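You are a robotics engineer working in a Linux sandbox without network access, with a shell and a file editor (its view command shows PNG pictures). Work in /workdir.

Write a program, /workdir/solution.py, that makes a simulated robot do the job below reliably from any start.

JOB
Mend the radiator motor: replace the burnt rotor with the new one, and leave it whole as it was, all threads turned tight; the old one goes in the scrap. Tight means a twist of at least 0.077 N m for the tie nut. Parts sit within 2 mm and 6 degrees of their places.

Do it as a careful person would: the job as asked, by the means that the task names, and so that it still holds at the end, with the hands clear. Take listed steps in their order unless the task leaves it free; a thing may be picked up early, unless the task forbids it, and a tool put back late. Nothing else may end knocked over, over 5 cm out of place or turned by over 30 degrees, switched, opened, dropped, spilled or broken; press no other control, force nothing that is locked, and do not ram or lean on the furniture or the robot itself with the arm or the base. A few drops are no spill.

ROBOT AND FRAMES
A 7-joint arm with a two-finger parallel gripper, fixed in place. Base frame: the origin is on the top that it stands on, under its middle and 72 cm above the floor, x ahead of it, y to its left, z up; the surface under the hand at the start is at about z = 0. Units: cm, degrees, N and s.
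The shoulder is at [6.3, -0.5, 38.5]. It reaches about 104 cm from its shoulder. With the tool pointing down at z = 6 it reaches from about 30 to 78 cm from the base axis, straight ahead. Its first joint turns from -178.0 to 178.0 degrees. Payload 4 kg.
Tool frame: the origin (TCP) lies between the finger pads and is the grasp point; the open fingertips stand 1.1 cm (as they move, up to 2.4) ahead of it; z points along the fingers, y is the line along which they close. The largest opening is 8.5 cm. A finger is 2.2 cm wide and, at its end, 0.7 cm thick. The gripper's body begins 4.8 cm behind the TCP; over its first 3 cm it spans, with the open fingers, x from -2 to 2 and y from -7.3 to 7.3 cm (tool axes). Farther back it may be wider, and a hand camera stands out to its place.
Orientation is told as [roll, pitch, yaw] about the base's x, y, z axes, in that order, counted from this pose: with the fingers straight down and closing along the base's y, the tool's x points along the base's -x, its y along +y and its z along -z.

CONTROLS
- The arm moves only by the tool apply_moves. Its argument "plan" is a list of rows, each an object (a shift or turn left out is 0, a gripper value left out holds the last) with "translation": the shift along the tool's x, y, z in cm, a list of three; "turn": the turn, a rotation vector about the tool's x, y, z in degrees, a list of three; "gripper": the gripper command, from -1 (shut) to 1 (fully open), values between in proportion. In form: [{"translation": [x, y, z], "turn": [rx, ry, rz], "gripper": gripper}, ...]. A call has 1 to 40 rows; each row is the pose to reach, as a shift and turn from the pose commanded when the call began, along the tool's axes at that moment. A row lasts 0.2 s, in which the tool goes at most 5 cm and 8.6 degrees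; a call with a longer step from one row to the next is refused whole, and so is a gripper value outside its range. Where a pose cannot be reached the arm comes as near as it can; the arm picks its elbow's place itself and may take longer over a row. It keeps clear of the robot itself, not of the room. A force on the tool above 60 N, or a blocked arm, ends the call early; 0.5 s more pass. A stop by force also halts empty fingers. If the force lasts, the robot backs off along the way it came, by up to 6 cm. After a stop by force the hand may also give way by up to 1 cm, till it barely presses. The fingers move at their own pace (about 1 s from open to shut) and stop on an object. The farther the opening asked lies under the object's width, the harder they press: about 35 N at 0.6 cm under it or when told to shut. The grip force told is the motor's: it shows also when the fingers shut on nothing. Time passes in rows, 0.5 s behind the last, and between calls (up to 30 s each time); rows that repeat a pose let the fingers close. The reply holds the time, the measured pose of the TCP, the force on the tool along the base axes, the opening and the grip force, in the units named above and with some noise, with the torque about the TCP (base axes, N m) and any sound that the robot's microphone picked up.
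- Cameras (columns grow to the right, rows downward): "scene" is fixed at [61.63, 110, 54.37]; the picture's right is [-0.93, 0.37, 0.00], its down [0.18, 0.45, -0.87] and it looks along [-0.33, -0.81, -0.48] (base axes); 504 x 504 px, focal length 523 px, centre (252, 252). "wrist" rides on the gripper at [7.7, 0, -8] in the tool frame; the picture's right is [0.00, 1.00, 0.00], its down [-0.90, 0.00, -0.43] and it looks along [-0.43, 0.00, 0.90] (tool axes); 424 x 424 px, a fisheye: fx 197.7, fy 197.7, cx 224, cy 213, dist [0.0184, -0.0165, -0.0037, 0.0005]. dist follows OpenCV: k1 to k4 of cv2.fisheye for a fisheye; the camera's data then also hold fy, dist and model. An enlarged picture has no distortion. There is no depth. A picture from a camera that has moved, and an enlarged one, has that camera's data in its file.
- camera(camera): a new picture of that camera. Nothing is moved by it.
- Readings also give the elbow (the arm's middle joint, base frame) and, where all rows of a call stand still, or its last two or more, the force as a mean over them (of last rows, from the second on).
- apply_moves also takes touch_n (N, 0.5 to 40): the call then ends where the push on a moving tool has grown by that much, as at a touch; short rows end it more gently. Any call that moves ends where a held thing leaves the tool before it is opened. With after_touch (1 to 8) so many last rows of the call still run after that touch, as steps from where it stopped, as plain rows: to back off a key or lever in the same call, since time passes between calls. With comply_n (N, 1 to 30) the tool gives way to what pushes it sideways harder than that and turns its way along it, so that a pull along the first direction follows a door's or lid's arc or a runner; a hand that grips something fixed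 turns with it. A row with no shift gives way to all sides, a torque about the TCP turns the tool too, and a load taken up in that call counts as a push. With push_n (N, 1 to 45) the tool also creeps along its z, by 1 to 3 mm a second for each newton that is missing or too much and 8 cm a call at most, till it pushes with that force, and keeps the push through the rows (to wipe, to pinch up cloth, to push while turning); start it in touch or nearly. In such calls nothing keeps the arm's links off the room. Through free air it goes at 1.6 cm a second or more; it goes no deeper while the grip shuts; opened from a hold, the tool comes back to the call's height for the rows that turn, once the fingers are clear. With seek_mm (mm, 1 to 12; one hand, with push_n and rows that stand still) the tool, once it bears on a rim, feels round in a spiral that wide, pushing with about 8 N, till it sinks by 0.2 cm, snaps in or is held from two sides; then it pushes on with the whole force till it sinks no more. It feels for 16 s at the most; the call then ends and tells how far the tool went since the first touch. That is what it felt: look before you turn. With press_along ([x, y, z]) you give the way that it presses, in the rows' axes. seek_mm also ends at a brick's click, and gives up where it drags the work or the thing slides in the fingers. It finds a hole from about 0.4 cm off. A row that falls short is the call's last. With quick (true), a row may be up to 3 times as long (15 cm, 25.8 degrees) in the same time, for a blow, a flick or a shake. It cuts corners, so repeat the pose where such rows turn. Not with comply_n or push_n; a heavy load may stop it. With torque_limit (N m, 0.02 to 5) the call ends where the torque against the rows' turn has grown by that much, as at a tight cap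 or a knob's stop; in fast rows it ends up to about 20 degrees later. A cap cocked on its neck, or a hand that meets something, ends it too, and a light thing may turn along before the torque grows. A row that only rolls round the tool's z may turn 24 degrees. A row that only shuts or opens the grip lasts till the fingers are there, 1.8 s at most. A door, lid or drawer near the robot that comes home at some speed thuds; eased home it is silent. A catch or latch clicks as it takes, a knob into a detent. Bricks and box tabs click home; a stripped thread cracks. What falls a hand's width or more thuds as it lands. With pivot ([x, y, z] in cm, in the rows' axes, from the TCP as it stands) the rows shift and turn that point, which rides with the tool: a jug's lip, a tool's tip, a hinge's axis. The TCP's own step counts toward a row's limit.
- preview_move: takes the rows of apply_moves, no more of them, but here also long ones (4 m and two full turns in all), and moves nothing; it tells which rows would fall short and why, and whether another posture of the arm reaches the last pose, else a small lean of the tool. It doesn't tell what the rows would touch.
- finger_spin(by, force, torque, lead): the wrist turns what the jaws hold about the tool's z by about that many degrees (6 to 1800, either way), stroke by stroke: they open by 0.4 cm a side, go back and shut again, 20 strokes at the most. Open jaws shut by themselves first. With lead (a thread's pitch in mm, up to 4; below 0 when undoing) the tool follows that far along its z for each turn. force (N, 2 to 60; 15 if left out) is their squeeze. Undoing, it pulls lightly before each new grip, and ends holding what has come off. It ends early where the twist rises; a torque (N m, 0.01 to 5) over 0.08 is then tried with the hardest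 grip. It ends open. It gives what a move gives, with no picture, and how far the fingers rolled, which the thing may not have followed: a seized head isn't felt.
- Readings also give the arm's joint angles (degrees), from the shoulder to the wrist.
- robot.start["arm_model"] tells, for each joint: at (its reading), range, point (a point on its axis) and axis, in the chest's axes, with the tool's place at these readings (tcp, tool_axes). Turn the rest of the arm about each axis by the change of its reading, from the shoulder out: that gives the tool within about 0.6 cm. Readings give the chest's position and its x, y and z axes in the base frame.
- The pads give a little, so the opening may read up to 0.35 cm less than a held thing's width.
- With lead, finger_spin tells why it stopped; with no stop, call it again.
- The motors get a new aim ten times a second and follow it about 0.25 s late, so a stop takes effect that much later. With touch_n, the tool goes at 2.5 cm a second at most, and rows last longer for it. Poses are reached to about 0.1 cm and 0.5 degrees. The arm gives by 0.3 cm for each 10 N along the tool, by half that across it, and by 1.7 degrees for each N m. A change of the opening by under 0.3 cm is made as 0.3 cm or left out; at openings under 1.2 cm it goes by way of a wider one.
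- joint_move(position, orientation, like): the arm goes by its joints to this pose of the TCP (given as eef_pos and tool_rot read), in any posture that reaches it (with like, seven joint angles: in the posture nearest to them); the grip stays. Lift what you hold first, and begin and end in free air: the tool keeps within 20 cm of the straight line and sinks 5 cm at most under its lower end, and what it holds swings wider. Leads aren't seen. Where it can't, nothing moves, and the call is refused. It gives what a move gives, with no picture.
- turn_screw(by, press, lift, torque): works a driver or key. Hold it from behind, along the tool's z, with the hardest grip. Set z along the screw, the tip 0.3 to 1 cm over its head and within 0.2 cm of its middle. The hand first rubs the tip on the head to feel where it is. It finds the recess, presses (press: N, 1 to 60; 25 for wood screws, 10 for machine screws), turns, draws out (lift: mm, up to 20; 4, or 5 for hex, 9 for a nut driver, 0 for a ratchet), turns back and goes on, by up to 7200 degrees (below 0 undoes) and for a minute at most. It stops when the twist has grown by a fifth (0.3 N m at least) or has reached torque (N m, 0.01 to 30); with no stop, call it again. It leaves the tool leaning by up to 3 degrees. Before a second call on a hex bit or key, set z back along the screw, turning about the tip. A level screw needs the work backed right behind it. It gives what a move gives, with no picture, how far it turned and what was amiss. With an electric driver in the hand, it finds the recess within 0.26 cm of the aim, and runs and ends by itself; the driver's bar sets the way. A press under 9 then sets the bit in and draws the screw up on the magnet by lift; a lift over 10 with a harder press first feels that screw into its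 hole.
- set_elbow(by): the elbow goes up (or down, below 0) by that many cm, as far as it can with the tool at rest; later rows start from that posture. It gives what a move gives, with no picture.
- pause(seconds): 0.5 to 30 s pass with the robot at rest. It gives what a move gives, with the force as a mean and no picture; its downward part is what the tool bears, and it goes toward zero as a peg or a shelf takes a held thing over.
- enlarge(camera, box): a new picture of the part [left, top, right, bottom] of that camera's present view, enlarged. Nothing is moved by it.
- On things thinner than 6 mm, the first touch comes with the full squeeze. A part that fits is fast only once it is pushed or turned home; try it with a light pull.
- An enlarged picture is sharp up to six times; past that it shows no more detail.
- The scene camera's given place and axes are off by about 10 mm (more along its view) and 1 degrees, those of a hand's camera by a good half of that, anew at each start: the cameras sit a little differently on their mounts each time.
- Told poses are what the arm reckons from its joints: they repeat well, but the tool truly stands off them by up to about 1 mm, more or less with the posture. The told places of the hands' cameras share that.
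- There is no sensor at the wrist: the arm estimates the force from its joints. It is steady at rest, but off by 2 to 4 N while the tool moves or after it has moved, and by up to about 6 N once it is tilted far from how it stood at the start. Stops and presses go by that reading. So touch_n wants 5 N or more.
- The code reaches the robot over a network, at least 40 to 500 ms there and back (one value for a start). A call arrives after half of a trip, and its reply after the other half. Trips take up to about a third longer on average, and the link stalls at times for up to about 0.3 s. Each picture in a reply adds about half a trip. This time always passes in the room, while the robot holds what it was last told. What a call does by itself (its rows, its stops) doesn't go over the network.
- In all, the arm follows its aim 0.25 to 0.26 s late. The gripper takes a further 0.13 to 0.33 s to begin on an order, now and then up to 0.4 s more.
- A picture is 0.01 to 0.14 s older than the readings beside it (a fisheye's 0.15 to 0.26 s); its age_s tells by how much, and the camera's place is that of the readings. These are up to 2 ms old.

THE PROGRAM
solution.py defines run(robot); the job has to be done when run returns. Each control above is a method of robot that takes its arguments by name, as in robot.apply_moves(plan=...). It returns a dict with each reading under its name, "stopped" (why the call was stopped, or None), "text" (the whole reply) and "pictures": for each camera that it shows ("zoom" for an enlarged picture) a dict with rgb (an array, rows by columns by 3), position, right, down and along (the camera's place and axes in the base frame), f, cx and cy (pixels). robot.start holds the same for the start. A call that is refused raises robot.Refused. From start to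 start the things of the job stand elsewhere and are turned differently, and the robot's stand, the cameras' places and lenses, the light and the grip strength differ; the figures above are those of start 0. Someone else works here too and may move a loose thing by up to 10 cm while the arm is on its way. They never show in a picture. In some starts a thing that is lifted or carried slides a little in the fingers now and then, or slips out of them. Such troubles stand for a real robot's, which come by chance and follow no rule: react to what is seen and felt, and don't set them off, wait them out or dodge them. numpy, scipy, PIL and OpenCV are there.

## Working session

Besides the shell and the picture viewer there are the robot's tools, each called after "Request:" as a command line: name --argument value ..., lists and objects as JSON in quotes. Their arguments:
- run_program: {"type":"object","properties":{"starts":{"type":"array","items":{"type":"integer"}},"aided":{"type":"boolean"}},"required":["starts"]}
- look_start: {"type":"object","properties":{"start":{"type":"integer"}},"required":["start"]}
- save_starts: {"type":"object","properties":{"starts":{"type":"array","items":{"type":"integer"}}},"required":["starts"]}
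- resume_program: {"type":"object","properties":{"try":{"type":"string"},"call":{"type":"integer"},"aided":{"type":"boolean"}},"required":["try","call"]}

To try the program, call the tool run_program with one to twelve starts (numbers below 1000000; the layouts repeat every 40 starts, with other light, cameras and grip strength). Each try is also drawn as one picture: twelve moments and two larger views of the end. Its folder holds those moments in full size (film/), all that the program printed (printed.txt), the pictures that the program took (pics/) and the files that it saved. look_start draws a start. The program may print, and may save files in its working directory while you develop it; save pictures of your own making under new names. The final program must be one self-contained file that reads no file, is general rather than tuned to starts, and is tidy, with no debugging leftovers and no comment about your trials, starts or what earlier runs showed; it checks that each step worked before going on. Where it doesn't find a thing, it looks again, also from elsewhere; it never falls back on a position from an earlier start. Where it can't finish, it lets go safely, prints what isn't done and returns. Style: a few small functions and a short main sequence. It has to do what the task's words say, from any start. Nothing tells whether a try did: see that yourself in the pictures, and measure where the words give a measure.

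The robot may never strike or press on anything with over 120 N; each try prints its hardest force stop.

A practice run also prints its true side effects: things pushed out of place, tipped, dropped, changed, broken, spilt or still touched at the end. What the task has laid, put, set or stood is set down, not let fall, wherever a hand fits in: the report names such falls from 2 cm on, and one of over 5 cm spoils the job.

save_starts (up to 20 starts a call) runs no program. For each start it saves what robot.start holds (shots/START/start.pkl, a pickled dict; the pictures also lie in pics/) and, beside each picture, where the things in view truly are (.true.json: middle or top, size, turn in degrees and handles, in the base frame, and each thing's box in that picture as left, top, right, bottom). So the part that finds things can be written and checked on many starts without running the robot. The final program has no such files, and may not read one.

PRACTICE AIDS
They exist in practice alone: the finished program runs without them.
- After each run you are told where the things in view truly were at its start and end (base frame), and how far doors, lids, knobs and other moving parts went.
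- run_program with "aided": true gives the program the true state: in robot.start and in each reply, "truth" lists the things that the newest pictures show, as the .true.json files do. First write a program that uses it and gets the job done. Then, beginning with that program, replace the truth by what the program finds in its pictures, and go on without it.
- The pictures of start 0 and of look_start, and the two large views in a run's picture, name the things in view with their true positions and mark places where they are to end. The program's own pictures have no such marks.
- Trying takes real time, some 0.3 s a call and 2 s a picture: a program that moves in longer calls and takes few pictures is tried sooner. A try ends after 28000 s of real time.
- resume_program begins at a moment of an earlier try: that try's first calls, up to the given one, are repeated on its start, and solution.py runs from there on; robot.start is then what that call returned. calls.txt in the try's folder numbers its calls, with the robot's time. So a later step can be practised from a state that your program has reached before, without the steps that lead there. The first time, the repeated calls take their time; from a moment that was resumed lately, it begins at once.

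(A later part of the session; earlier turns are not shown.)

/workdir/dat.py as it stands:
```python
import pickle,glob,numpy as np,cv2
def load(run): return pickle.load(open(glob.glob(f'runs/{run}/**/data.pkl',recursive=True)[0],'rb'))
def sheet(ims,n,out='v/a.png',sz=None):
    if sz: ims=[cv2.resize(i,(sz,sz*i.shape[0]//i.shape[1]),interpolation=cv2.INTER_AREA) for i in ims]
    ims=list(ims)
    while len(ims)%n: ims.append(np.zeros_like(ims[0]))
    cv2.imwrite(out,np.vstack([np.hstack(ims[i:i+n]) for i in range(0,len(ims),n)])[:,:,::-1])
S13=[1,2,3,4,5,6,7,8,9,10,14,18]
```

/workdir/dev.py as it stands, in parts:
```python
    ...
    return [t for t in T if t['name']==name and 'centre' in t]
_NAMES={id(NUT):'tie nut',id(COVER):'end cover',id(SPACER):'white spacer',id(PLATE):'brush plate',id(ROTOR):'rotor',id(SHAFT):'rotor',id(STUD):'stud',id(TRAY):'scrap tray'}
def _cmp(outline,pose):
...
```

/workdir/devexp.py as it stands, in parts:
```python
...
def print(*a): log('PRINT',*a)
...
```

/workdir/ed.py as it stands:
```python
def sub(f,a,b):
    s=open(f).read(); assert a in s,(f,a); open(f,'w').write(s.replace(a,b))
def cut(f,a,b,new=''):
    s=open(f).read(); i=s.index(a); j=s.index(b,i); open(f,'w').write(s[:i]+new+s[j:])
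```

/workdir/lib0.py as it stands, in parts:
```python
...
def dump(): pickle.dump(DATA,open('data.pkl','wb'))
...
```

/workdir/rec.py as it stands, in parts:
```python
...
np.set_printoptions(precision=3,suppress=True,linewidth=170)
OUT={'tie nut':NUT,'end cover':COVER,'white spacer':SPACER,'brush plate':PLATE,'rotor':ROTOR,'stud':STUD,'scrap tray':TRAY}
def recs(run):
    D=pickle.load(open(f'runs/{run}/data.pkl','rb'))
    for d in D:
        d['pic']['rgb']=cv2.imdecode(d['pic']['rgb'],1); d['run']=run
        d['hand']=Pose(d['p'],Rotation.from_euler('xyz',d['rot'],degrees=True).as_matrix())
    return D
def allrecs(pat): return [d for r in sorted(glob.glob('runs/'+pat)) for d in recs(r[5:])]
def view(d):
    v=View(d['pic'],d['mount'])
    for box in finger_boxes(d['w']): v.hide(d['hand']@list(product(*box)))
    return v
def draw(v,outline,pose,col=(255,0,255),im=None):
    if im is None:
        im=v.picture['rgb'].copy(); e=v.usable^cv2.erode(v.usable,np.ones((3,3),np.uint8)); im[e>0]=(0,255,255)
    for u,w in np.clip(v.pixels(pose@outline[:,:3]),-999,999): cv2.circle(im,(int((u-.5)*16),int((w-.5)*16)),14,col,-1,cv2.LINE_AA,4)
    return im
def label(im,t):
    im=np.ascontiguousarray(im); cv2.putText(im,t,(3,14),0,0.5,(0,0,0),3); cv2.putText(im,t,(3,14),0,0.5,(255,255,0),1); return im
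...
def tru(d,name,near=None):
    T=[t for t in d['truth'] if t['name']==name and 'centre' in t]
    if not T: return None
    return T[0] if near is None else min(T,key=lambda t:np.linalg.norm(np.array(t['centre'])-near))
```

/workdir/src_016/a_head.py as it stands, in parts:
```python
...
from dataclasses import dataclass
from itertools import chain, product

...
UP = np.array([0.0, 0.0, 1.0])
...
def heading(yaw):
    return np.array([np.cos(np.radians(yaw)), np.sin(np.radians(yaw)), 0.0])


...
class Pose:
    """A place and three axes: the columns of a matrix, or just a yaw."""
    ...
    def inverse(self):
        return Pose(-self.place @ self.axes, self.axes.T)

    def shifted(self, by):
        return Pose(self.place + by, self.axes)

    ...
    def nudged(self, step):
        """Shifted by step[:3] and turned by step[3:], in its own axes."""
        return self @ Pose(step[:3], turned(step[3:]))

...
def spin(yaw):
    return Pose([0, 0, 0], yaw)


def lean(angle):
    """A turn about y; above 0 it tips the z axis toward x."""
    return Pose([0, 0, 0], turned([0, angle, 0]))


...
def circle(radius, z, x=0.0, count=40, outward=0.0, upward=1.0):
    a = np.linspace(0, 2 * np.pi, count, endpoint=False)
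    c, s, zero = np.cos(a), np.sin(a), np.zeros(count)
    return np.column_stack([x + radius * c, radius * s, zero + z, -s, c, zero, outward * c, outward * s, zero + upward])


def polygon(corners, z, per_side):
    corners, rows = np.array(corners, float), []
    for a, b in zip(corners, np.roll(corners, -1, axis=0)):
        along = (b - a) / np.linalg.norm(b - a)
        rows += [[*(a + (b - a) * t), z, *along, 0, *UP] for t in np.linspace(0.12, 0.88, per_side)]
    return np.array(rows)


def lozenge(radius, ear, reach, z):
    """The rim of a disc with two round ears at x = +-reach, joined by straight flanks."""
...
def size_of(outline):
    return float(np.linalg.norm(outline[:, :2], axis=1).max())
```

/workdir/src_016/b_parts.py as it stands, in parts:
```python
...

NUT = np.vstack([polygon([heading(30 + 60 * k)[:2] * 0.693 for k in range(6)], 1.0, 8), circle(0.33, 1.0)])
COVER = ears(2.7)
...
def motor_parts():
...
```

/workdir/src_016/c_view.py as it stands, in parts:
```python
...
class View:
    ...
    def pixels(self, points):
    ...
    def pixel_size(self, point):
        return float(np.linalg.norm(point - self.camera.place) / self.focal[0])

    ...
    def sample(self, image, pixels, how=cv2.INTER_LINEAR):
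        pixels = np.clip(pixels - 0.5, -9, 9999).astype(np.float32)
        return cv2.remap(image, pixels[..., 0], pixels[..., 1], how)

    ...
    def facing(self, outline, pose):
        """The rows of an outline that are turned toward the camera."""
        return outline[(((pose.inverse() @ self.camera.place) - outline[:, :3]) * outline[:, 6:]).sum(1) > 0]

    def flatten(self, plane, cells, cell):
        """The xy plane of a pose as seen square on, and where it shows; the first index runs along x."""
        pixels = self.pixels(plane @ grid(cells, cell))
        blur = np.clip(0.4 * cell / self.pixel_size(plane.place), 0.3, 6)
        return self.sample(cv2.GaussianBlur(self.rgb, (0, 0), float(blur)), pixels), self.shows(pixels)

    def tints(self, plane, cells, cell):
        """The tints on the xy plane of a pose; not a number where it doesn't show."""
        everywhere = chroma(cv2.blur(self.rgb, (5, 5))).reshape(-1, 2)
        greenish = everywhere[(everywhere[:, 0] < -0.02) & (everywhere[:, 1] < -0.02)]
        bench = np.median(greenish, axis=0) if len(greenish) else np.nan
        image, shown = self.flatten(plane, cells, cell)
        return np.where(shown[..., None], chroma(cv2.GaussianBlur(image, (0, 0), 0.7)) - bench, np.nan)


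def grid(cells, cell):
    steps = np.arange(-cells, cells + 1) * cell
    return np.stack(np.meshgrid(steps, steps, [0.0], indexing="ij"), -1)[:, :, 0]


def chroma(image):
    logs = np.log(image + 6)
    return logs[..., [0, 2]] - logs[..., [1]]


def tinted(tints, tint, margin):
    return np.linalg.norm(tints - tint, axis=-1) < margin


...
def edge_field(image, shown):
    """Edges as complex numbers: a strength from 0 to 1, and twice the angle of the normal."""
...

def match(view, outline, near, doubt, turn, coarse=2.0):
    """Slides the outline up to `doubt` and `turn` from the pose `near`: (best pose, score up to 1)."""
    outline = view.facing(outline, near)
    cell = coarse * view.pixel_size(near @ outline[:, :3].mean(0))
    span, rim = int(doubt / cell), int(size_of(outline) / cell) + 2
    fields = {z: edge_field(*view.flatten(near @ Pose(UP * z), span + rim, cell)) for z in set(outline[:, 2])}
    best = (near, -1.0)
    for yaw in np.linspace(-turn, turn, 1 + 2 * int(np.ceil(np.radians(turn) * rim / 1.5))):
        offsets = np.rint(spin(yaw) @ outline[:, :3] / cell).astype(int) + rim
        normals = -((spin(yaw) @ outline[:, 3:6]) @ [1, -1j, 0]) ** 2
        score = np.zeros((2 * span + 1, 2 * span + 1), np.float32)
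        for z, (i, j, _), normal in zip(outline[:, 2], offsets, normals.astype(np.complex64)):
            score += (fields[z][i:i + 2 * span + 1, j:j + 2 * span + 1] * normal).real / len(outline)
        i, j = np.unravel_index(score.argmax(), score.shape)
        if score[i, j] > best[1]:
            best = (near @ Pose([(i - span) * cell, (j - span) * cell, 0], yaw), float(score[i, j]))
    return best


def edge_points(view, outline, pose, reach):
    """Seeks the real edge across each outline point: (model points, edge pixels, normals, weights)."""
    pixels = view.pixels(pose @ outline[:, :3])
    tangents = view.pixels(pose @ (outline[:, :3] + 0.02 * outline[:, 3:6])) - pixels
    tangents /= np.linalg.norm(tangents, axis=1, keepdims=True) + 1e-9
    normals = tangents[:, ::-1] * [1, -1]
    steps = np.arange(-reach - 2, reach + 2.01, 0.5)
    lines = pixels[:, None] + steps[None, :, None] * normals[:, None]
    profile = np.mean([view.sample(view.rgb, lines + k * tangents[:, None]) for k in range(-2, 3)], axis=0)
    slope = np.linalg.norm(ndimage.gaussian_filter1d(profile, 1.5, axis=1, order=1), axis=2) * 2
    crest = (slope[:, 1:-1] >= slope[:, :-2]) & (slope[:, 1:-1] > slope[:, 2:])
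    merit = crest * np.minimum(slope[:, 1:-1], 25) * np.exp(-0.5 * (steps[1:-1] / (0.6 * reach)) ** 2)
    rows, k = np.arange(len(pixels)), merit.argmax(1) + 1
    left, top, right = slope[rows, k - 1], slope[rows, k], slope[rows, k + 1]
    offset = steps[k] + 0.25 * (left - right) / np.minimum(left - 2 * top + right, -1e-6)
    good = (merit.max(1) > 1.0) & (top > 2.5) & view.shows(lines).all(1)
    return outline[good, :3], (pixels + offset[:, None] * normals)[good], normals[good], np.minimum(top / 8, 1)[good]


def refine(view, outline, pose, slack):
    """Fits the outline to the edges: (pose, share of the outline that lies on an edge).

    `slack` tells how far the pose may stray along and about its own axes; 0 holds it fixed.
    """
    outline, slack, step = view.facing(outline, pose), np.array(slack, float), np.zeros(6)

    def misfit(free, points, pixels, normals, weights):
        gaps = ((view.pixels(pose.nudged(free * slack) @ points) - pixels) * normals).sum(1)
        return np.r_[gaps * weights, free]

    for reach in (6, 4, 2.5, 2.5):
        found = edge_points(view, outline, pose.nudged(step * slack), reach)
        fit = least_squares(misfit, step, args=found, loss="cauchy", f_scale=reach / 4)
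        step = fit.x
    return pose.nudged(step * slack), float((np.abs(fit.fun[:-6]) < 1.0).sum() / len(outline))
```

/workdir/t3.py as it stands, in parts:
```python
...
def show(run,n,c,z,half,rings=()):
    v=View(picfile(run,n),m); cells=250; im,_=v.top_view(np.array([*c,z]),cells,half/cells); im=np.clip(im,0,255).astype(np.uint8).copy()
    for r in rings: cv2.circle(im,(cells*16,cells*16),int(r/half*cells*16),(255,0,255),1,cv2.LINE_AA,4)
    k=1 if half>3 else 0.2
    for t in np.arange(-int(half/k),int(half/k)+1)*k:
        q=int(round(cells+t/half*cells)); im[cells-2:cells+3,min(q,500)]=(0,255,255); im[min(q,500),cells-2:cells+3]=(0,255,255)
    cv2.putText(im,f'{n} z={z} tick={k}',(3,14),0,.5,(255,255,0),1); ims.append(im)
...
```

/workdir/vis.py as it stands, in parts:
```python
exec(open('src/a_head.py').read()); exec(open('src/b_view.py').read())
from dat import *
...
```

```bash
cd /workdir && sed "s/'truth'.*//" runs/018_start0/printed.txt | cut -c1-420 | head -5
```

```text
{'stopped': None, 'text': 'every row is in reach', 'every row is in reach': '', 
{'stopped': None, 'text': 'would fall short: row 2 (row 2: joint 4 at its end (1 is at the shoulder); short by 37.0 cm and 0.0 degrees; no clear posture reaches the last pose from here)', 'would fall short': 'row 2 (row 2: joint 4 at its end (1 is at the shoulder); short by 37.0 cm and 0.0 degrees; no clear posture reaches the last pose from here)', 
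{'stopped': None, 'text': 'every row is in reach', 'every row is in reach': '', 
{'stopped': None, 'text': 'would fall short: row 1 (row 1: joint 6, 7 at its end (1 is at the shoulder); short by 0.2 cm and 71.0 degrees; another posture of the arm reaches the last pose)', 'would fall short': 'row 1 (row 1: joint 6, 7 at its end (1 is at the shoulder); short by 0.2 cm and 71.0 degrees; another posture of the arm reaches the last pose)', 
{'stopped': None, 'text': 'would fall short: row 1 (row 1: joint 4 at its end (1 is at the shoulder); short by 10.9 cm and 0.0 degrees; no clear posture reaches the last pose from here; it does with the tool turned by [-30.0, 0.0, 0.0] degrees about the base axes)', 'would fall short': 'row 1 (row 1: joint 4 at its end (1 is at the shoulder); short by 10.9 cm and 0.0 degrees; no clear posture reaches the last pose fr
```

```bash
cd /workdir && cat > t12.py <<'E'
from rec import *
D=[d for d in allrecs('017_*') if 'true' in d]
pickle.dump(D,open('lost.pkl','wb'))
ims=[]
for d in D:
    t=d['true']
    if d['lost'] in('first tie nut','second tie nut','spacer') and (t['tilt']>0 or t['centre'][2]>0.7) and d['hand'].z<30:
        ims.append(label(d['pic']['rgb'].copy(),f"{d['run'][9:]}#{d['n']} t{t['tilt']} z{t['centre'][2]}"))
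print(len(ims)); sheet(ims[::2] if len(ims)>30 else ims,7,sz=220)
E
python t12.py
```

```text
36
```

View /workdir/v/a.png

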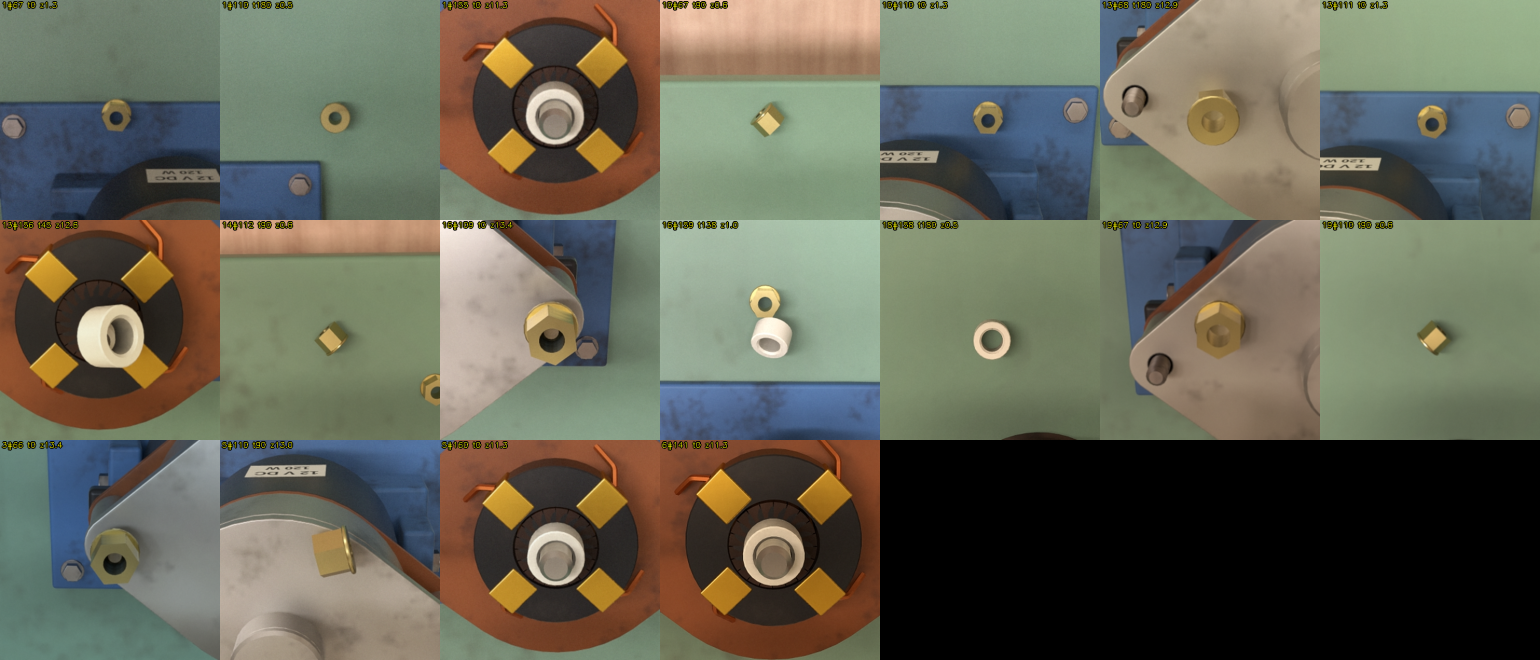

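```bash
cd /workdir && cat > t13.py <<'E'
from rec import *
import matplotlib; matplotlib.use('Agg'); import matplotlib.pyplot as plt
R={'tie nut':(0.38,0.55,1.0),'white spacer':(0.65,0.85,1.0),'end cover':(2,4,2.7),'brush plate':(3.2,4.4,0.3),'rotor':(1.6,3.0,7.2)}
fig,ax=plt.subplots(1,1,figsize=(11,9)); col={'tie nut':'gold','white spacer':'c','end cover':'gray','brush plate':'brown','new':'r','burnt':'k'}
for r in sorted(glob.glob('runs/01[67]_*')):
    D=recs(r[5:]); w=[d for d in D if d['pic'].get('model')=='fisheye'][0]
    e=chroma(cv2.blur(w['pic']['rgb'].astype(np.float32),(5,5))).reshape(-1,2); b=np.median(e[(e[:,0]<-.02)&(e[:,1]<-.02)],axis=0)
    print(r[5:],b.round(2),end='; ')
    for d in D:
        if len(d['fits'])<2 or d['fits'][0][6]<0.62 or d['fits'][-1][1] not in R or 'calib' in d['who']: continue
        f=d['fits'][-1]; a,c,z=R[f[1]]; v=view(d); P=Pose(f[4],f[5])
        pts=np.vstack([circle(x,z)[:,:3] for x in np.linspace(a,c,4)]); px=v.pixels(P@pts)[None]
        t=np.median(chroma(v.sample(cv2.blur(v.rgb,(5,5)),px))[0]-b,axis=0)
        n=f[1]
        if n=='rotor': n='new' if f[4][2]<1 or 'fit' in d['who'] or 'insert' in d['who'] else 'burnt'
        ax.plot(*t,'.',color=col[n])
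ax.grid(); plt.savefig('v/a.png',dpi=80)
E
python t13.py
```

```text
Traceback (most recent call last):
  File "/workdir/t13.py", line 2, in <module>
    import matplotlib; matplotlib.use('Agg'); import matplotlib.pyplot as plt
    ^^^^^^^^^^^^^^^^^
ModuleNotFoundError: No module named 'matplotlib'
```

```bash
cd /workdir && cat > t13.py <<'E'
from rec import *
from collections import defaultdict
R={'tie nut':(0.38,0.55,1.0),'white spacer':(0.65,0.85,1.0),'end cover':(2,4,2.7),'brush plate':(3.2,4.4,0.3),'rotor':(1.6,3.0,7.2)}
S=defaultdict(list); B=[]
for r in sorted(glob.glob('runs/01[67]_*')):
    D=recs(r[5:]); w=[d for d in D if d['pic'].get('model')=='fisheye'][0]
    e=chroma(cv2.blur(w['pic']['rgb'].astype(np.float32),(5,5))).reshape(-1,2); b=np.median(e[(e[:,0]<-.02)&(e[:,1]<-.02)],axis=0); B.append(b)
    for d in D:
        if len(d['fits'])<2 or d['fits'][0][6]<0.62 or d['fits'][-1][1] not in R or 'calib' in d['who']: continue
        f=d['fits'][-1]; a,c,z=R[f[1]]; v=view(d); P=Pose(f[4],f[5])
        pts=np.vstack([circle(x,z)[:,:3] for x in np.linspace(a,c,4)]); px=v.pixels(P@pts)[None]
        t=np.median(chroma(v.sample(cv2.blur(v.rgb,(5,5)),px))[0]-b,axis=0)
        n=f[1]
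        if n=='rotor': n='new' if f[4][2]<1 or 'fit' in d['who'] or 'insert' in d['who'] else 'burnt'
        S[n+(' low' if f[4][2]<1 else ' high')].append(t)
print('bench',np.percentile(B,[0,50,100],axis=0).T.round(2).tolist())
for n in sorted(S): print(n,len(S[n]),np.percentile(S[n],[0,5,50,95,100],axis=0).T.round(2).tolist())
E
python t13.py
```

```text
bench [[-0.25, -0.13, -0.08], [-0.26, -0.2, -0.08]]
brush plate high 43 [[0.51, 0.54, 0.65, 0.67, 0.67], [-0.27, -0.26, -0.25, -0.21, -0.12]]
brush plate low 17 [[0.59, 0.59, 0.66, 0.67, 0.68], [-0.28, -0.28, -0.25, -0.11, -0.11]]
burnt high 32 [[0.21, 0.22, 0.3, 0.86, 0.91], [-0.66, -0.64, 0.1, 0.12, 0.12]]
end cover high 44 [[0.21, 0.21, 0.23, 0.24, 0.25], [0.05, 0.06, 0.07, 0.08, 0.09]]
end cover low 18 [[0.21, 0.21, 0.22, 0.23, 0.23], [0.06, 0.06, 0.07, 0.09, 0.09]]
new low 5 [[0.78, 0.79, 0.85, 0.9, 0.9], [-0.66, -0.65, -0.63, -0.56, -0.56]]
tie nut high 258 [[0.27, 0.29, 0.31, 0.35, 0.35], [-0.39, -0.37, -0.31, -0.29, -0.28]]
tie nut low 39 [[0.25, 0.27, 0.3, 0.34, 0.35], [-0.37, -0.35, -0.29, -0.27, -0.27]]
white spacer high 31 [[0.16, 0.17, 0.2, 0.21, 0.21], [0.04, 0.05, 0.07, 0.09, 0.12]]
white spacer low 20 [[0.16, 0.17, 0.21, 0.22, 0.22], [0.03, 0.03, 0.06, 0.08, 0.09]]
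```

```bash
cd /workdir && python - <<'E'
from ed import *
f='src/c_view.py'
cut(f,'def match(view','def edge_points','''def match(view, outline, near, doubt, turn):
    """Slides the outline level, up to `doubt` and `turn` from the pose `near`: (best pose, score up to 1)."""
    middle = Pose(near @ view.facing(outline, near)[:, :3].mean(0))
    cell = 2 * view.pixel_size(middle.place)
    turns = np.linspace(-turn, turn, 1 + 2 * int(np.ceil(np.radians(turn) * size_of(outline) / cell / 1.5)))
    poses = [middle @ spin(yaw) @ middle.inverse() @ near for yaw in turns]
    shadows = [view.shadow(outline, pose, middle) for pose in poses]
    span, rim = int(doubt / cell), int(max(np.abs(points).max() for points, _ in shadows) / cell) + 2
    field, best = edge_field(*view.flatten(middle, span + rim, cell)), (near, -1.0)
    for pose, (points, normals) in zip(poses, shadows):
        score = sum((field[i:i + 2 * span + 1, j:j + 2 * span + 1] * normal).real
                    for (i, j), normal in zip(np.rint(points / cell).astype(int) + rim, normals)) / len(points)
        i, j = np.unravel_index(score.argmax(), score.shape)
        if score[i, j] > best[1]:
            best = (pose.shifted([(i - span) * cell, (j - span) * cell, 0]), float(score[i, j]))
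    return best


''')
sub(f,'''    def flatten(self''','''    def shadow(self, outline, pose, plane):
        """An outline as cast from the camera on a level plane: its points, and normals that cancel an edge's angle."""
        outline, eye = self.facing(outline, pose), self.camera.place - plane.place
        rays = pose @ np.array([outline[:, :3], outline[:, :3] + 0.02 * outline[:, 3:6]]) - self.camera.place
        points, ahead = (eye - rays * eye[2] / rays[..., 2:])[..., :2]
        return points, -np.exp(-2j * np.angle((ahead - points) @ [1, 1j])).astype(np.complex64)

    def flatten(self''')
cut(f,'def refine(view','zzzz' if 0 else '    for reach in (6','''def refine(view, outline, pose, slack):
    """Fits the outline to the edges: (pose, share of the outline that lies on an edge).

    `slack` tells how far the pose may stray in height, in tilt and in yaw; 0 holds it fixed.
    """
    outline, step = view.facing(outline, pose), np.zeros(6)
    middle = Pose(pose @ outline[:, :3].mean(0))

    def moved(free):
        return middle.nudged(free * [1, 1, slack[0], slack[1], slack[1], slack[2]]) @ middle.inverse() @ pose

    def misfit(free, points, pixels, normals, weights):
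        gaps = ((view.pixels(moved(free) @ points) - pixels) * normals).sum(1)
        return np.r_[gaps * weights, free]

''')
sub(f,'edge_points(view, outline, pose.nudged(step * slack), reach)','edge_points(view, outline, moved(step), reach)')
sub(f,'return pose.nudged(step * slack), float','return moved(step), float')
f='src/b_parts.py'
cut(f,'NUT = np','COVER =','''HEXAGON = polygon([heading(30 + 60 * k)[:2] * 0.693 for k in range(6)], 1.0, 8)
RIBS = [[*heading(30 + 60 * k)[:2] * 0.693, z, *UP, *heading(60 * (k + side))]
        for k in range(6) for side in (0, 1) for z in (0.3, 0.5, 0.7, 0.9)]
NUT = np.vstack([HEXAGON, np.column_stack([HEXAGON[:, :6], np.cross(HEXAGON[:, 3:6], UP) - UP]), RIBS,
                 circle(0.33, 1.0), circle(0.33, 0.0, upward=-1), circle(0.72, 0.0, upward=-1),
                 circle(0.72, 0.0, outward=1, upward=0)])
''')
E
cat > t14.py <<'E'
from rec import *
D=pickle.load(open('lost.pkl','rb')); P={p.name:p for p in motor_parts()}
ims=[]
for d in D:
    t=d['true']; p=P[d['lost']]
    if p.outline is not NUT or t['centre'][2]<0: continue
    if t['tilt']==0 and len(ims)%3 and d['hand'].z>0 and t['centre'][2]<.7: continue
    v=view(d); c=np.array(t['centre'])+[.2,-.1,0]; t0=time.time()
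    R=[match(v,p.outline,Pose(c)@lean(a)@Pose(-UP*.5),1.0,180 if a==90 else 30) for a in(0,90,180)]
    F=[refine(v,p.outline,r[0],(0.2,0,10)) for r in R]; k=np.argmax([r[1] for r in R])
    print(d['run'][9:],d['n'],'z%.0f'%d['hand'].z,t['tilt'],t['centre'][2],np.array([r[1] for r in R]).round(2),np.array([f[1] for f in F]).round(2),(F[k][0]@(UP*.5)-t['centre']).round(2),'' if k*90==t['tilt'] else 'WRONG')
    im=draw(v,v.facing(p.outline,F[k][0]),F[k][0]); u,w=v.pixels(c).astype(int); h=int(1.3/v.pixel_size(c)); 
    ims.append(cv2.resize(cv2.getRectSubPix(im,(2*h,2*h),(float(u),float(w))),(200,200)))
sheet([i for i in ims][:40],8)
E
python t14.py
```

```text
1 64 z38 0 1.3 [0.72 0.52 0.77] [0.84 0.54 0.64] [ 0.19 -0.14 -0.07] WRONG
1 67 z21 0 1.3 [0.75 0.46 0.6 ] [0.92 0.57 0.47] [ 0.09 -0.08 -0.1 ] 
1 70 z21 0 1.3 [0.81 0.53 0.66] [0.97 0.59 0.55] [ 0.13 -0.09 -0.01] 
1 107 z38 180 0.5 [0.66 0.43 0.71] [0.48 0.61 0.77] [ 0.09 -0.13 -0.32] 
1 110 z21 180 0.5 [0.6  0.41 0.68] [0.52 0.58 0.74] [-0.   -0.04 -0.42] 
1 113 z21 180 0.5 [0.67 0.49 0.75] [0.52 0.55 0.8 ] [ 0.04  0.04 -0.44] 
10 64 z38 90 0.6 [0.5  0.4  0.49] [0.46 0.88 0.63] [-0.28  0.04  0.05] WRONG
10 67 z21 90 0.6 [0.4  0.56 0.43] [0.36 0.69 0.4 ] [-0.07 -0.03 -0.03] 
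10 70 z21 90 0.6 [0.48 0.74 0.48] [0.36 1.   0.37] [-0.06 -0.06  0.07] 
10 107 z38 0 1.3 [0.7  0.56 0.75] [0.93 0.76 0.65] [0.07 0.05 0.03] WRONG
10 110 z21 0 1.3 [0.74 0.47 0.64] [0.95 0.33 0.45] [ 0.01 -0.   -0.07] 
10 113 z21 0 1.3 [0.77 0.58 0.71] [0.95 0.74 0.61] [ 0.01 -0.   -0.08] 
13 65 z38 180 12.9 [0.59 0.45 0.63] [0.57 0.66 0.71] [0.17 0.14 0.12] 
13 68 z21 180 12.9 [0.28 0.31 0.54] [0.37 0.3  0.76] [0.16 0.07 0.02] 
13 71 z21 180 12.9 [0.52 0.44 0.72] [0.46 0.35 0.77] [ 0.18  0.04 -0.02] 
13 108 z38 0 1.3 [0.73 0.55 0.77] [0.92 0.79 0.62] [0.12 0.06 0.01] WRONG
13 111 z21 0 1.3 [0.75 0.46 0.61] [0.87 0.67 0.47] [ 0.17 -0.01  0.  ] 
13 114 z21 0 1.3 [0.84 0.56 0.69] [0.92 0.61 0.55] [ 0.15 -0.02 -0.02] 
14 66 z38 0 0.5 [0.66 0.48 0.69] [0.9  0.66 0.56] [ 0.07 -0.18  0.02] WRONG
14 109 z38 90 0.6 [0.48 0.46 0.47] [0.57 0.57 0.56] [-0.76 -0.65  3.62] WRONG
14 112 z21 90 0.6 [0.36 0.61 0.43] [0.33 0.83 0.43] [-0.07 -0.1  -0.07] 
14 115 z21 90 0.6 [0.46 0.67 0.45] [0.32 0.85 0.4 ] [-0.14  0.02 -0.79] 
16 106 z38 0 13.4 [0.58 0.66 0.47] [0.93 0.83 0.57] [-0.57  0.95  0.01] WRONG
16 109 z21 0 13.4 [0.82 0.54 0.47] [0.95 0.5  0.53] [-0.05 -0.04  0.1 ] 
16 112 z21 0 13.4 [0.8  0.64 0.51] [0.97 0.65 0.47] [-0.01 -0.08  0.09] 
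19 64 z38 0 12.9 [0.6  0.61 0.54] [0.95 0.83 0.78] [ 0.5  -0.96 -0.05] WRONG
19 67 z21 0 12.9 [0.73 0.44 0.41] [0.95 0.34 0.47] [-0.07 -0.02 -0.02] 
19 70 z21 0 12.9 [0.82 0.37 0.55] [0.97 0.37 0.48] [-0.1  -0.02 -0.03] 
19 107 z38 90 0.6 [0.55 0.43 0.48] [0.52 0.72 0.59] [-0.09 -0.19  0.09] WRONG
19 110 z21 90 0.6 [0.4  0.55 0.43] [0.32 0.76 0.35] [-0.12  0.02 -0.05] 
19 113 z21 90 0.6 [0.44 0.59 0.47] [0.29 0.75 0.26] [-0.11  0.03 -0.03] 
3 63 z38 0 13.4 [0.66 0.49 0.59] [0.92 0.74 0.8 ] [0.19 0.07 0.09] 
3 66 z21 0 13.4 [0.75 0.52 0.47] [0.92 0.49 0.56] [0.15 0.12 0.08] 
3 69 z21 0 13.4 [0.81 0.53 0.51] [0.96 0.5  0.56] [0.18 0.08 0.13] 
5 107 z38 90 13.0 [0.46 0.62 0.52] [0.4  0.59 0.54] [-0.3  -0.06  0.  ] 
5 110 z21 90 13.0 [0.24 0.71 0.25] [0.24 0.63 0.27] [ 0.05  0.08 -0.05] 
5 113 z21 90 13.0 [0.31 0.78 0.36] [0.28 0.9  0.3 ] [ 0.04  0.06 -0.01] 
```

View /workdir/v/a.png

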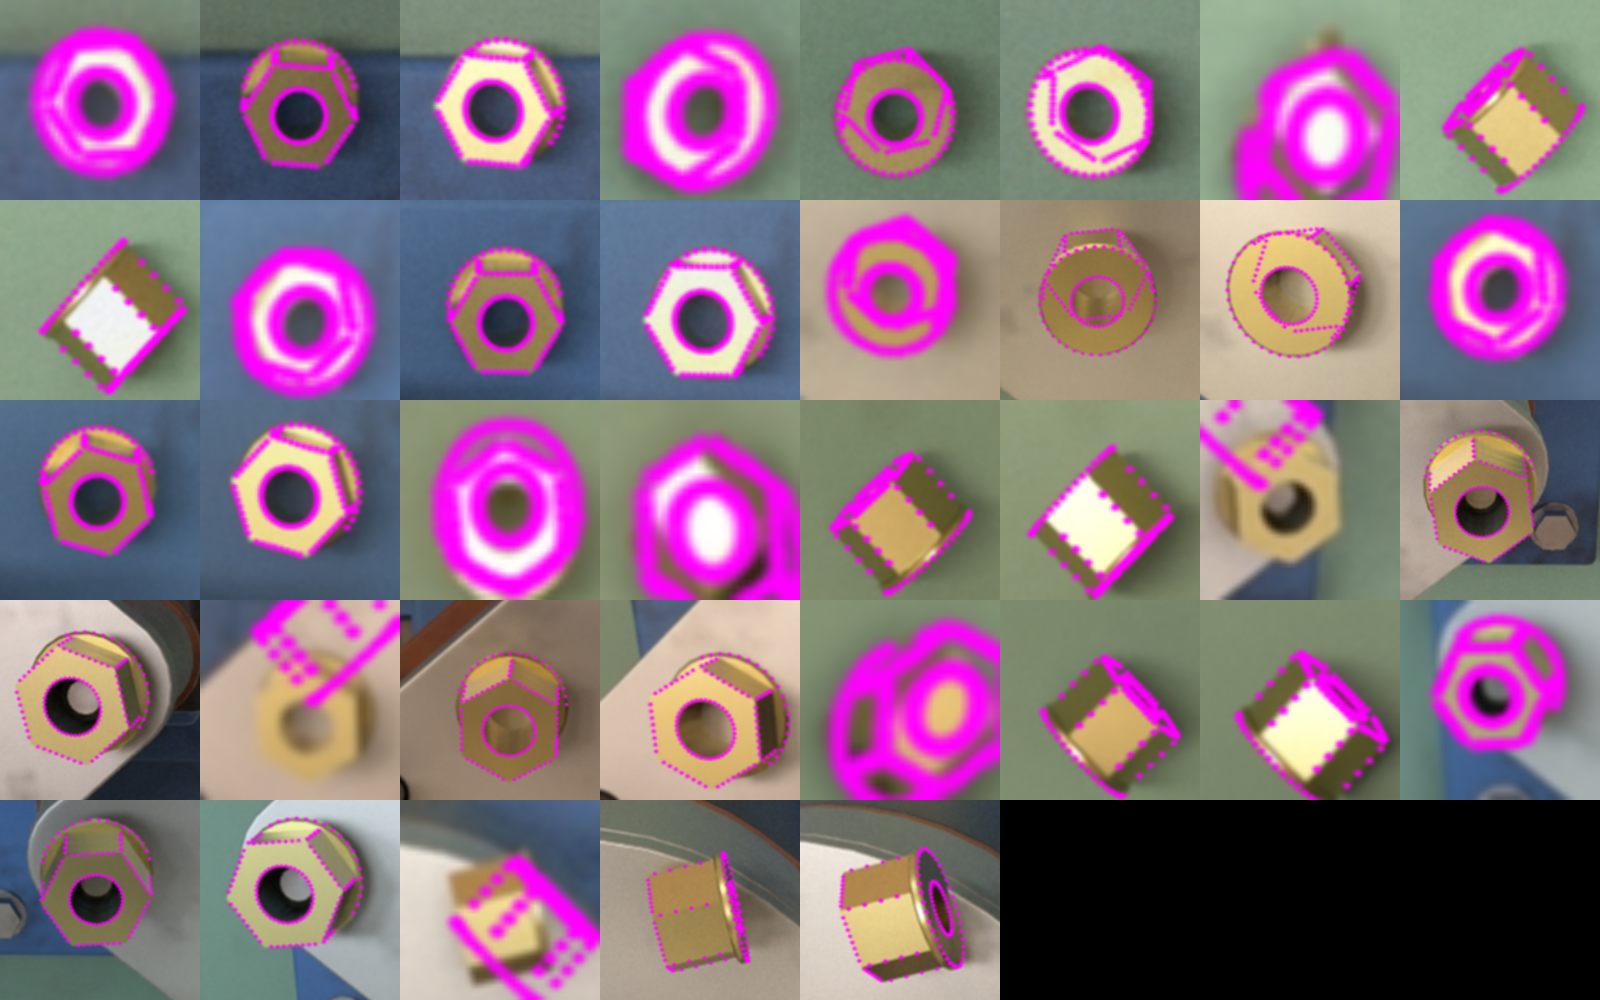

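```bash
cd /workdir && python - <<'E'
from ed import *
f='src/b_parts.py'
cut(f,'NUT = np','COVER =','''NUT = np.vstack([HEXAGON, np.column_stack([HEXAGON[:, :6], np.cross(HEXAGON[:, 3:6], UP)])[::2], RIBS,
                 circle(0.33, 1.0), circle(0.33, 0.0, upward=-1), circle(0.7, 0.0, upward=-1),
                 circle(0.71, 0.02, outward=1, upward=0), circle(0.71, 0.15, outward=1, upward=-0.6)])
''')
sub('t14.py',"180 if a==90 else 30) for a in(0,90,180)]","90 if a%180 else 30) for a in(0,90,270,180)]")
sub('t14.py',"k=np.argmax([r[1] for r in R])","k=np.argmax([r[1]+f[1] for r,f in zip(R,F)])")
sub('t14.py',"k*90==t['tilt']","(0,90,90,180)[k]==t['tilt']")
sub('t14.py',"    v=view(d); c","    if d['hand'].z>30 and t['tilt']==0: continue\n    v=view(d); c")
E
python t14.py | awk '$4>0 || NR%3==0'
```

```text
1 107 z38 180 0.5 [0.67 0.41 0.42 0.77] [0.59 0.35 0.4  0.94] [0.07 0.02 0.46] 
1 110 z21 180 0.5 [0.58 0.4  0.37 0.8 ] [0.38 0.58 0.39 0.94] [ 0.09 -0.05  0.08] 
1 113 z21 180 0.5 [0.68 0.44 0.43 0.84] [0.41 0.35 0.24 0.94] [ 0.09 -0.03  0.09] 
10 64 z38 90 0.6 [0.5  0.44 0.39 0.51] [0.43 0.53 0.53 0.59] [  0.84  -2.9  -12.13] WRONG
10 67 z21 90 0.6 [0.41 0.49 0.44 0.46] [0.34 0.7  0.82 0.43] [-0.05 -0.04  0.1 ] 
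10 70 z21 90 0.6 [0.46 0.55 0.61 0.5 ] [0.32 0.67 0.96 0.4 ] [-0.06 -0.15  0.64] 
10 110 z21 0 1.3 [0.71 0.42 0.39 0.69] [0.92 0.49 0.35 0.52] [ 0.02 -0.01  0.  ] 
13 65 z38 180 12.9 [0.59 0.43 0.41 0.7 ] [0.58 0.54 0.57 0.8 ] [0.27 0.41 1.27] 
13 68 z21 180 12.9 [0.29 0.28 0.25 0.64] [0.33 0.29 0.27 0.71] [0.15 0.17 0.3 ] 
13 71 z21 180 12.9 [0.5  0.35 0.34 0.79] [0.44 0.3  0.25 0.84] [ 0.2   0.05 -0.  ] 
13 114 z21 0 1.3 [0.85 0.52 0.51 0.73] [0.92 0.56 0.28 0.65] [ 0.17 -0.    0.07] 
14 109 z38 90 0.6 [0.48 0.52 0.43 0.48] [0.56 0.66 0.53 0.53] [ 0.64 -1.13 -0.01] 
14 112 z21 90 0.6 [0.35 0.54 0.42 0.42] [0.38 0.83 0.49 0.46] [-0.02 -0.11  0.24] 
14 115 z21 90 0.6 [0.44 0.56 0.59 0.5 ] [0.35 0.71 0.83 0.45] [-0.08 -0.06 -0.27] 
16 112 z21 0 13.4 [0.82 0.52 0.6  0.56] [0.87 0.38 0.43 0.39] [-0.01 -0.08  0.07] 
19 70 z21 0 12.9 [0.82 0.36 0.39 0.53] [0.88 0.3  0.38 0.35] [-0.1  -0.02 -0.04] 
19 107 z38 90 0.6 [0.56 0.4  0.43 0.57] [0.51 0.48 0.65 0.59] [-1.18 -2.73 -8.04] WRONG
19 110 z21 90 0.6 [0.4  0.48 0.51 0.46] [0.33 0.73 0.73 0.47] [-0.09 -0.01  0.19] 
19 113 z21 90 0.6 [0.45 0.49 0.5  0.5 ] [0.32 0.7  0.71 0.5 ] [-0.13 -0.02  0.3 ] 
5 107 z38 90 13.0 [0.47 0.66 0.63 0.52] [0.41 0.54 0.64 0.55] [ -3.85   1.02 -22.11] 
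5 110 z21 90 13.0 [0.23 0.62 0.63 0.29] [0.27 0.63 0.56 0.26] [0.06 0.07 0.  ] 
5 113 z21 90 13.0 [0.32 0.69 0.64 0.36] [0.24 0.78 0.56 0.36] [ 0.04  0.06 -0.  ] 
```

```bash
cd /workdir && cat > src/b_parts.py <<'E'
# ---------------------------------------------------------------- the things of the job

STUD_X, STUD_TOP = 5.7, 13.3
STUDS = (STUD_X, -STUD_X)
BASE_PLATE = (9.0, 6.5, 0.8)    # half its length, half its width, its height
TRAY_FLOOR, TRAY_RIM = 0.4, 4.0


def ears(z):
    """The rim and the two holes that the cover and the brush plate share."""
    return np.vstack([lozenge(4.6, 0.92, STUD_X, z)] + [circle(0.38, z, x, 12) for x in STUDS])


HEXAGON = polygon([heading(30 + 60 * k)[:2] * 0.693 for k in range(6)], 1.0, 8)
RIBS = [[*heading(30 + 60 * k)[:2] * 0.693, z, *UP, *heading(60 * (k + side))]
        for k in range(6) for side in (0, 1) for z in (0.3, 0.5, 0.7, 0.9)]
NUT = np.vstack([HEXAGON, np.column_stack([HEXAGON[:, :6], np.cross(HEXAGON[:, 3:6], UP)])[::2], RIBS,
                 circle(0.33, 1.0), circle(0.33, 0.0, upward=-1), circle(0.7, 0.0, upward=-1),
                 circle(0.71, 0.02, outward=1, upward=0), circle(0.71, 0.15, outward=1, upward=-0.6)])
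COVER = ears(2.7)
SPACER = np.vstack([circle(0.895, 0.98), circle(0.62, 1.0), circle(0.895, 0.02, outward=1, upward=-0.05),
                    circle(0.55, 0.07, outward=-1, upward=-0.5)])
BRUSHES = [polygon([(spin(yaw) @ [x, y, 0])[:2] for x, y in ((1.5, -0.55), (2.72, -0.55), (2.72, 0.55), (1.5, 0.55))],
                   1.6, 3) for yaw in (45, 135, 225, 315)]
PLATE = np.vstack([ears(0.3)] + BRUSHES)
SHAFT = np.vstack([circle(0.36, 11.0), circle(0.5, 10.86)])
ROTOR = np.vstack([SHAFT[::2], circle(1.35, 9.2), circle(3.8, 6.3)])
TRAY = polygon([(8.5, 7), (-8.5, 7), (-8.5, -7), (8.5, -7)], TRAY_RIM, 20)

# Tints are log(red / green) and log(blue / green), counted from the bench's own.
BLUE, RED, BRASS, GREY, BROWN, COPPER = (-0.15, 0.36), (1.1, 0.07), (0.31, -0.33), (0.22, 0.07), (0.63, -0.22), (0.82, -0.6)


@dataclass(eq=False)
class Part:
    name: str
    outline: np.ndarray
    tint: tuple
    period: float           # the turn after which it looks the same; 0 if it is round
    height: float
    seat: tuple             # where its foot comes to rest, in the motor's frame
    entry: float            # the height of its foot at which it first meets the motor
    grip: float             # the height of the TCP over its foot
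    width: float            # between the fingers
    tilts: tuple = (0,)     # the ways in which it is sought on the bench
    pose: Pose = None       # where it was last seen
    held: Pose = None       # where it is in the hand's frame, while the hand has it

    @property
    def radius(self):
        return size_of(self.outline)

    @property
    def middle(self):
        return UP * self.height / 2

    @property
    def small(self):
        return self.radius < 1.0


def motor_parts():
    nuts = [Part(f"{which} tie nut", NUT, BRASS, 60, 1.0, (x, 0, 12.95), STUD_TOP, 2.68, 1.2, (0, 90, -90, 180))
            for which, x in zip(("first", "second"), STUDS)]
    cover = Part("end cover", COVER, GREY, 180, 4.2, (0, 0, 9.6), STUD_TOP, 5.3, 3.0)
    spacer = Part("spacer", SPACER, GREY, 0, 1.0, (0, 0, 10.8), 12.6, 2.68, 1.8, (0, 90, -90))
    plate = Part("brush plate", PLATE, BROWN, 180, 1.6, (0, 0, 9.3), STUD_TOP, 2.65, 5.4)
    rotors = [Part(f"{which} rotor", ROTOR, tint, 0, 11.0, (0, 0, 1.6), 5.2, 10.2, 2.7)
              for which, tint in (("burnt", GREY), ("new", COPPER))]
    return [*nuts, cover, spacer, plate, *rotors]


TIGHT_NUT = 12.3    # the height of a nut's foot when it is turned right down


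E
python - <<'E'
from ed import *
sub('src/a_head.py','from itertools','from functools import cached_property\nfrom itertools')
f='src/c_view.py'
cut(f,'    def tints(self','def grid(','''    @cached_property
    def bench_colour(self):
        everywhere = chroma(cv2.blur(self.rgb, (5, 5))).reshape(-1, 2)
        greenish = everywhere[(everywhere[:, 0] < -0.02) & (everywhere[:, 1] < -0.02)]
        return np.median(greenish, axis=0) if len(greenish) else np.nan

    def tints(self, plane, cells, cell):
        """The tints on the xy plane of a pose; not a number where it doesn't show."""
        image, shown = self.flatten(plane, cells, cell)
        return np.where(shown[..., None], chroma(cv2.GaussianBlur(image, (0, 0), 0.7)) - self.bench_colour, np.nan)


''')
sub(f,'fit = least_squares(misfit, step, args=found, loss="cauchy", f_scale=reach / 4)','fit = least_squares(misfit, step, bounds=(-3, 3), args=found, loss="cauchy", f_scale=reach / 4)')
E
cat > t15.py <<'E'
from rec import *
from collections import defaultdict
P={p.name:p for p in motor_parts()}; K={'tie nut':'first tie nut','white spacer':'spacer','end cover':'end cover','brush plate':'brush plate','rotor':'new rotor'}
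S=defaultdict(list); N=defaultdict(list)
def rec_(v,p,o,near,doubt,turn,slack):
    q,s=match(v,o,near,doubt,turn); q,h=refine(v,o,q,slack); m=Pose(q@v.facing(o,q)[:,:3].mean(0))
    return q,s,h,tinted(v.tints(m,8,p.radius/8),p.tint,0.17).mean()
for r in sorted(glob.glob('runs/016_*'))[::2]:
    D=recs(r[5:]); b=view([d for d in D if d['pic'].get('model')=='fisheye'][0]).bench_colour
    for d in D:
        if len(d['fits'])<2 or d['fits'][-1][1] not in K or 'calib' in d['who'] or 'seat' in d['who']: continue
        f=d['fits'][-1]; m=d['fits'][0]; p=P[K[f[1]]]; v=view(d); v.bench_colour=b; hand='in_hand' in d['who']
        o=SHAFT if f[1]=='rotor' and 1<f[4][2]<3 else p.outline
        q,s,h,t=rec_(v,p,o,Pose(m[2],m[3]),m[7][0],4 if hand else p.period/2,(.2,2.5,5*bool(p.period)) if hand else (.3,4*(p.period==180),10*bool(p.period)))
        T=tru(d,f[1],q.place) if f[1]!='rotor' else None
        e=q@p.middle-T['centre'] if T else np.zeros(3)
        good=np.linalg.norm(e)<0.6
        key=(f[1],'hand' if hand else 'hi' if f[4][2]>1 else 'lo',good)
        S[key].append([s,h,t,np.linalg.norm((q.place-f[4])[:2]),e[2],q.tilt])
for k in sorted(S): a=np.array(S[k]); print(k,len(a),'min',a.min(0).round(2),'med',np.median(a,0).round(2),'max',a.max(0).round(2))
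E
python t15.py
```

```text
Traceback (most recent call last):
  File "/workdir/t15.py", line 1, in <module>
    from rec import *
  File "/workdir/rec.py", line 5, in <module>
    OUT={'tie nut':NUT,'end cover':COVER,'white spacer':SPACER,'brush plate':PLATE,'rotor':ROTOR,'stud':STUD,'scrap tray':TRAY}
                                                                                                        ^^^^
NameError: name 'STUD' is not defined. Did you mean: 'STUDS'?
```

```bash
cd /workdir && sed -i "s/'stud':STUD,//" rec.py && sed -i "s/id(STUD):'stud',//" dev.py && python t15.py
```

```text
('brush plate', 'hand', np.True_) 7 min [ 0.6   0.76  0.06  0.   -0.08  0.19] med [ 0.66  0.82  0.11  0.   -0.05  0.32] max [ 0.71  0.86  0.16  0.   -0.    0.46]
('brush plate', 'hi', np.True_) 7 min [ 0.75  0.91  0.14  0.   -0.11  0.45] med [ 0.77  0.93  0.16  0.01 -0.08  0.58] max [ 0.79  0.95  0.18  0.01 -0.07  0.77]
('brush plate', 'lo', np.True_) 7 min [ 0.85  0.96  0.09  0.   -0.07  0.38] med [ 0.86  0.98  0.13  0.01 -0.03  0.63] max [ 0.88  0.99  0.15  0.01 -0.01  0.77]
('end cover', 'hand', np.True_) 8 min [0.6  0.79 0.36 0.   0.05 0.27] med [0.62 0.83 0.5  0.   0.08 0.51] max [0.68 0.86 0.57 0.   0.12 0.65]
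('end cover', 'hi', np.False_) 3 min [0.36 0.38 0.12 0.04 9.22 0.96] med [0.36 0.44 0.12 0.11 9.26 5.44] max [0.36 0.46 0.13 0.14 9.28 5.89]
('end cover', 'hi', np.True_) 10 min [ 0.71  0.93  0.46  0.   -0.04  0.28] med [ 0.76  0.96  0.5   0.02 -0.02  0.47] max [0.8  0.98 0.66 0.03 0.04 0.71]
('end cover', 'lo', np.True_) 8 min [0.88 0.95 0.5  0.03 0.01 0.64] med [0.9  0.99 0.52 0.04 0.05 0.82] max [0.92 1.   0.65 0.05 0.08 0.95]
('rotor', 'hand', np.True_) 10 min [0.31 0.42 0.   0.   0.   0.35] med [0.33 0.54 0.   0.03 0.   0.49] max [0.4  0.62 0.09 0.12 0.   1.15]
('rotor', 'hi', np.True_) 7 min [0.61 0.84 0.   0.   0.   0.  ] med [0.71 0.88 0.   0.   0.   0.  ] max [0.85 0.95 0.12 0.   0.   0.  ]
('rotor', 'lo', np.True_) 3 min [0.47 0.78 0.16 0.02 0.   0.  ] med [0.48 0.85 0.16 0.02 0.   0.  ] max [0.51 0.89 0.17 0.03 0.   0.  ]
('tie nut', 'hand', np.True_) 62 min [ 0.45  0.62  0.43  0.   -0.12  0.04] med [0.67 0.72 0.67 0.08 0.04 0.86] max [0.71 0.8  0.72 0.14 0.13 4.76]
('tie nut', 'hi', np.True_) 48 min [ 0.66  0.82  0.63  0.   -0.05  0.  ] med [0.82 0.89 0.68 0.01 0.01 0.  ] max [0.85 0.95 0.73 0.01 0.08 0.29]
('tie nut', 'lo', np.True_) 18 min [ 0.73  0.87  0.62  0.   -0.01  0.  ] med [0.77 0.92 0.65 0.01 0.02 0.  ] max [0.84 0.96 0.75 0.02 0.06 0.  ]
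('white spacer', 'hand', np.True_) 8 min [ 0.5   0.65  0.75  0.   -0.19  0.24] med [ 0.55  0.7   0.86  0.   -0.12  1.  ] max [ 0.59  0.78  0.9   0.01 -0.06  1.81]
('white spacer', 'hi', np.False_) 3 min [ 0.26  0.17  0.85  0.   10.78  0.  ] med [ 0.26  0.2   0.86  0.1  10.79  0.  ] max [ 0.3   0.24  0.86  0.11 11.1   0.  ]
('white spacer', 'hi', np.True_) 8 min [ 0.82  0.78  0.85  0.   -0.05  0.  ] med [ 0.86  0.86  0.97  0.   -0.01  0.  ] max [0.89 0.89 0.99 0.   0.02 0.  ]
('white spacer', 'lo', np.True_) 7 min [ 0.75  0.88  0.79  0.02 -0.13  0.  ] med [ 0.76  0.93  0.84  0.03 -0.06  0.  ] max [ 0.81  0.98  0.87  0.05 -0.05  0.  ]
```

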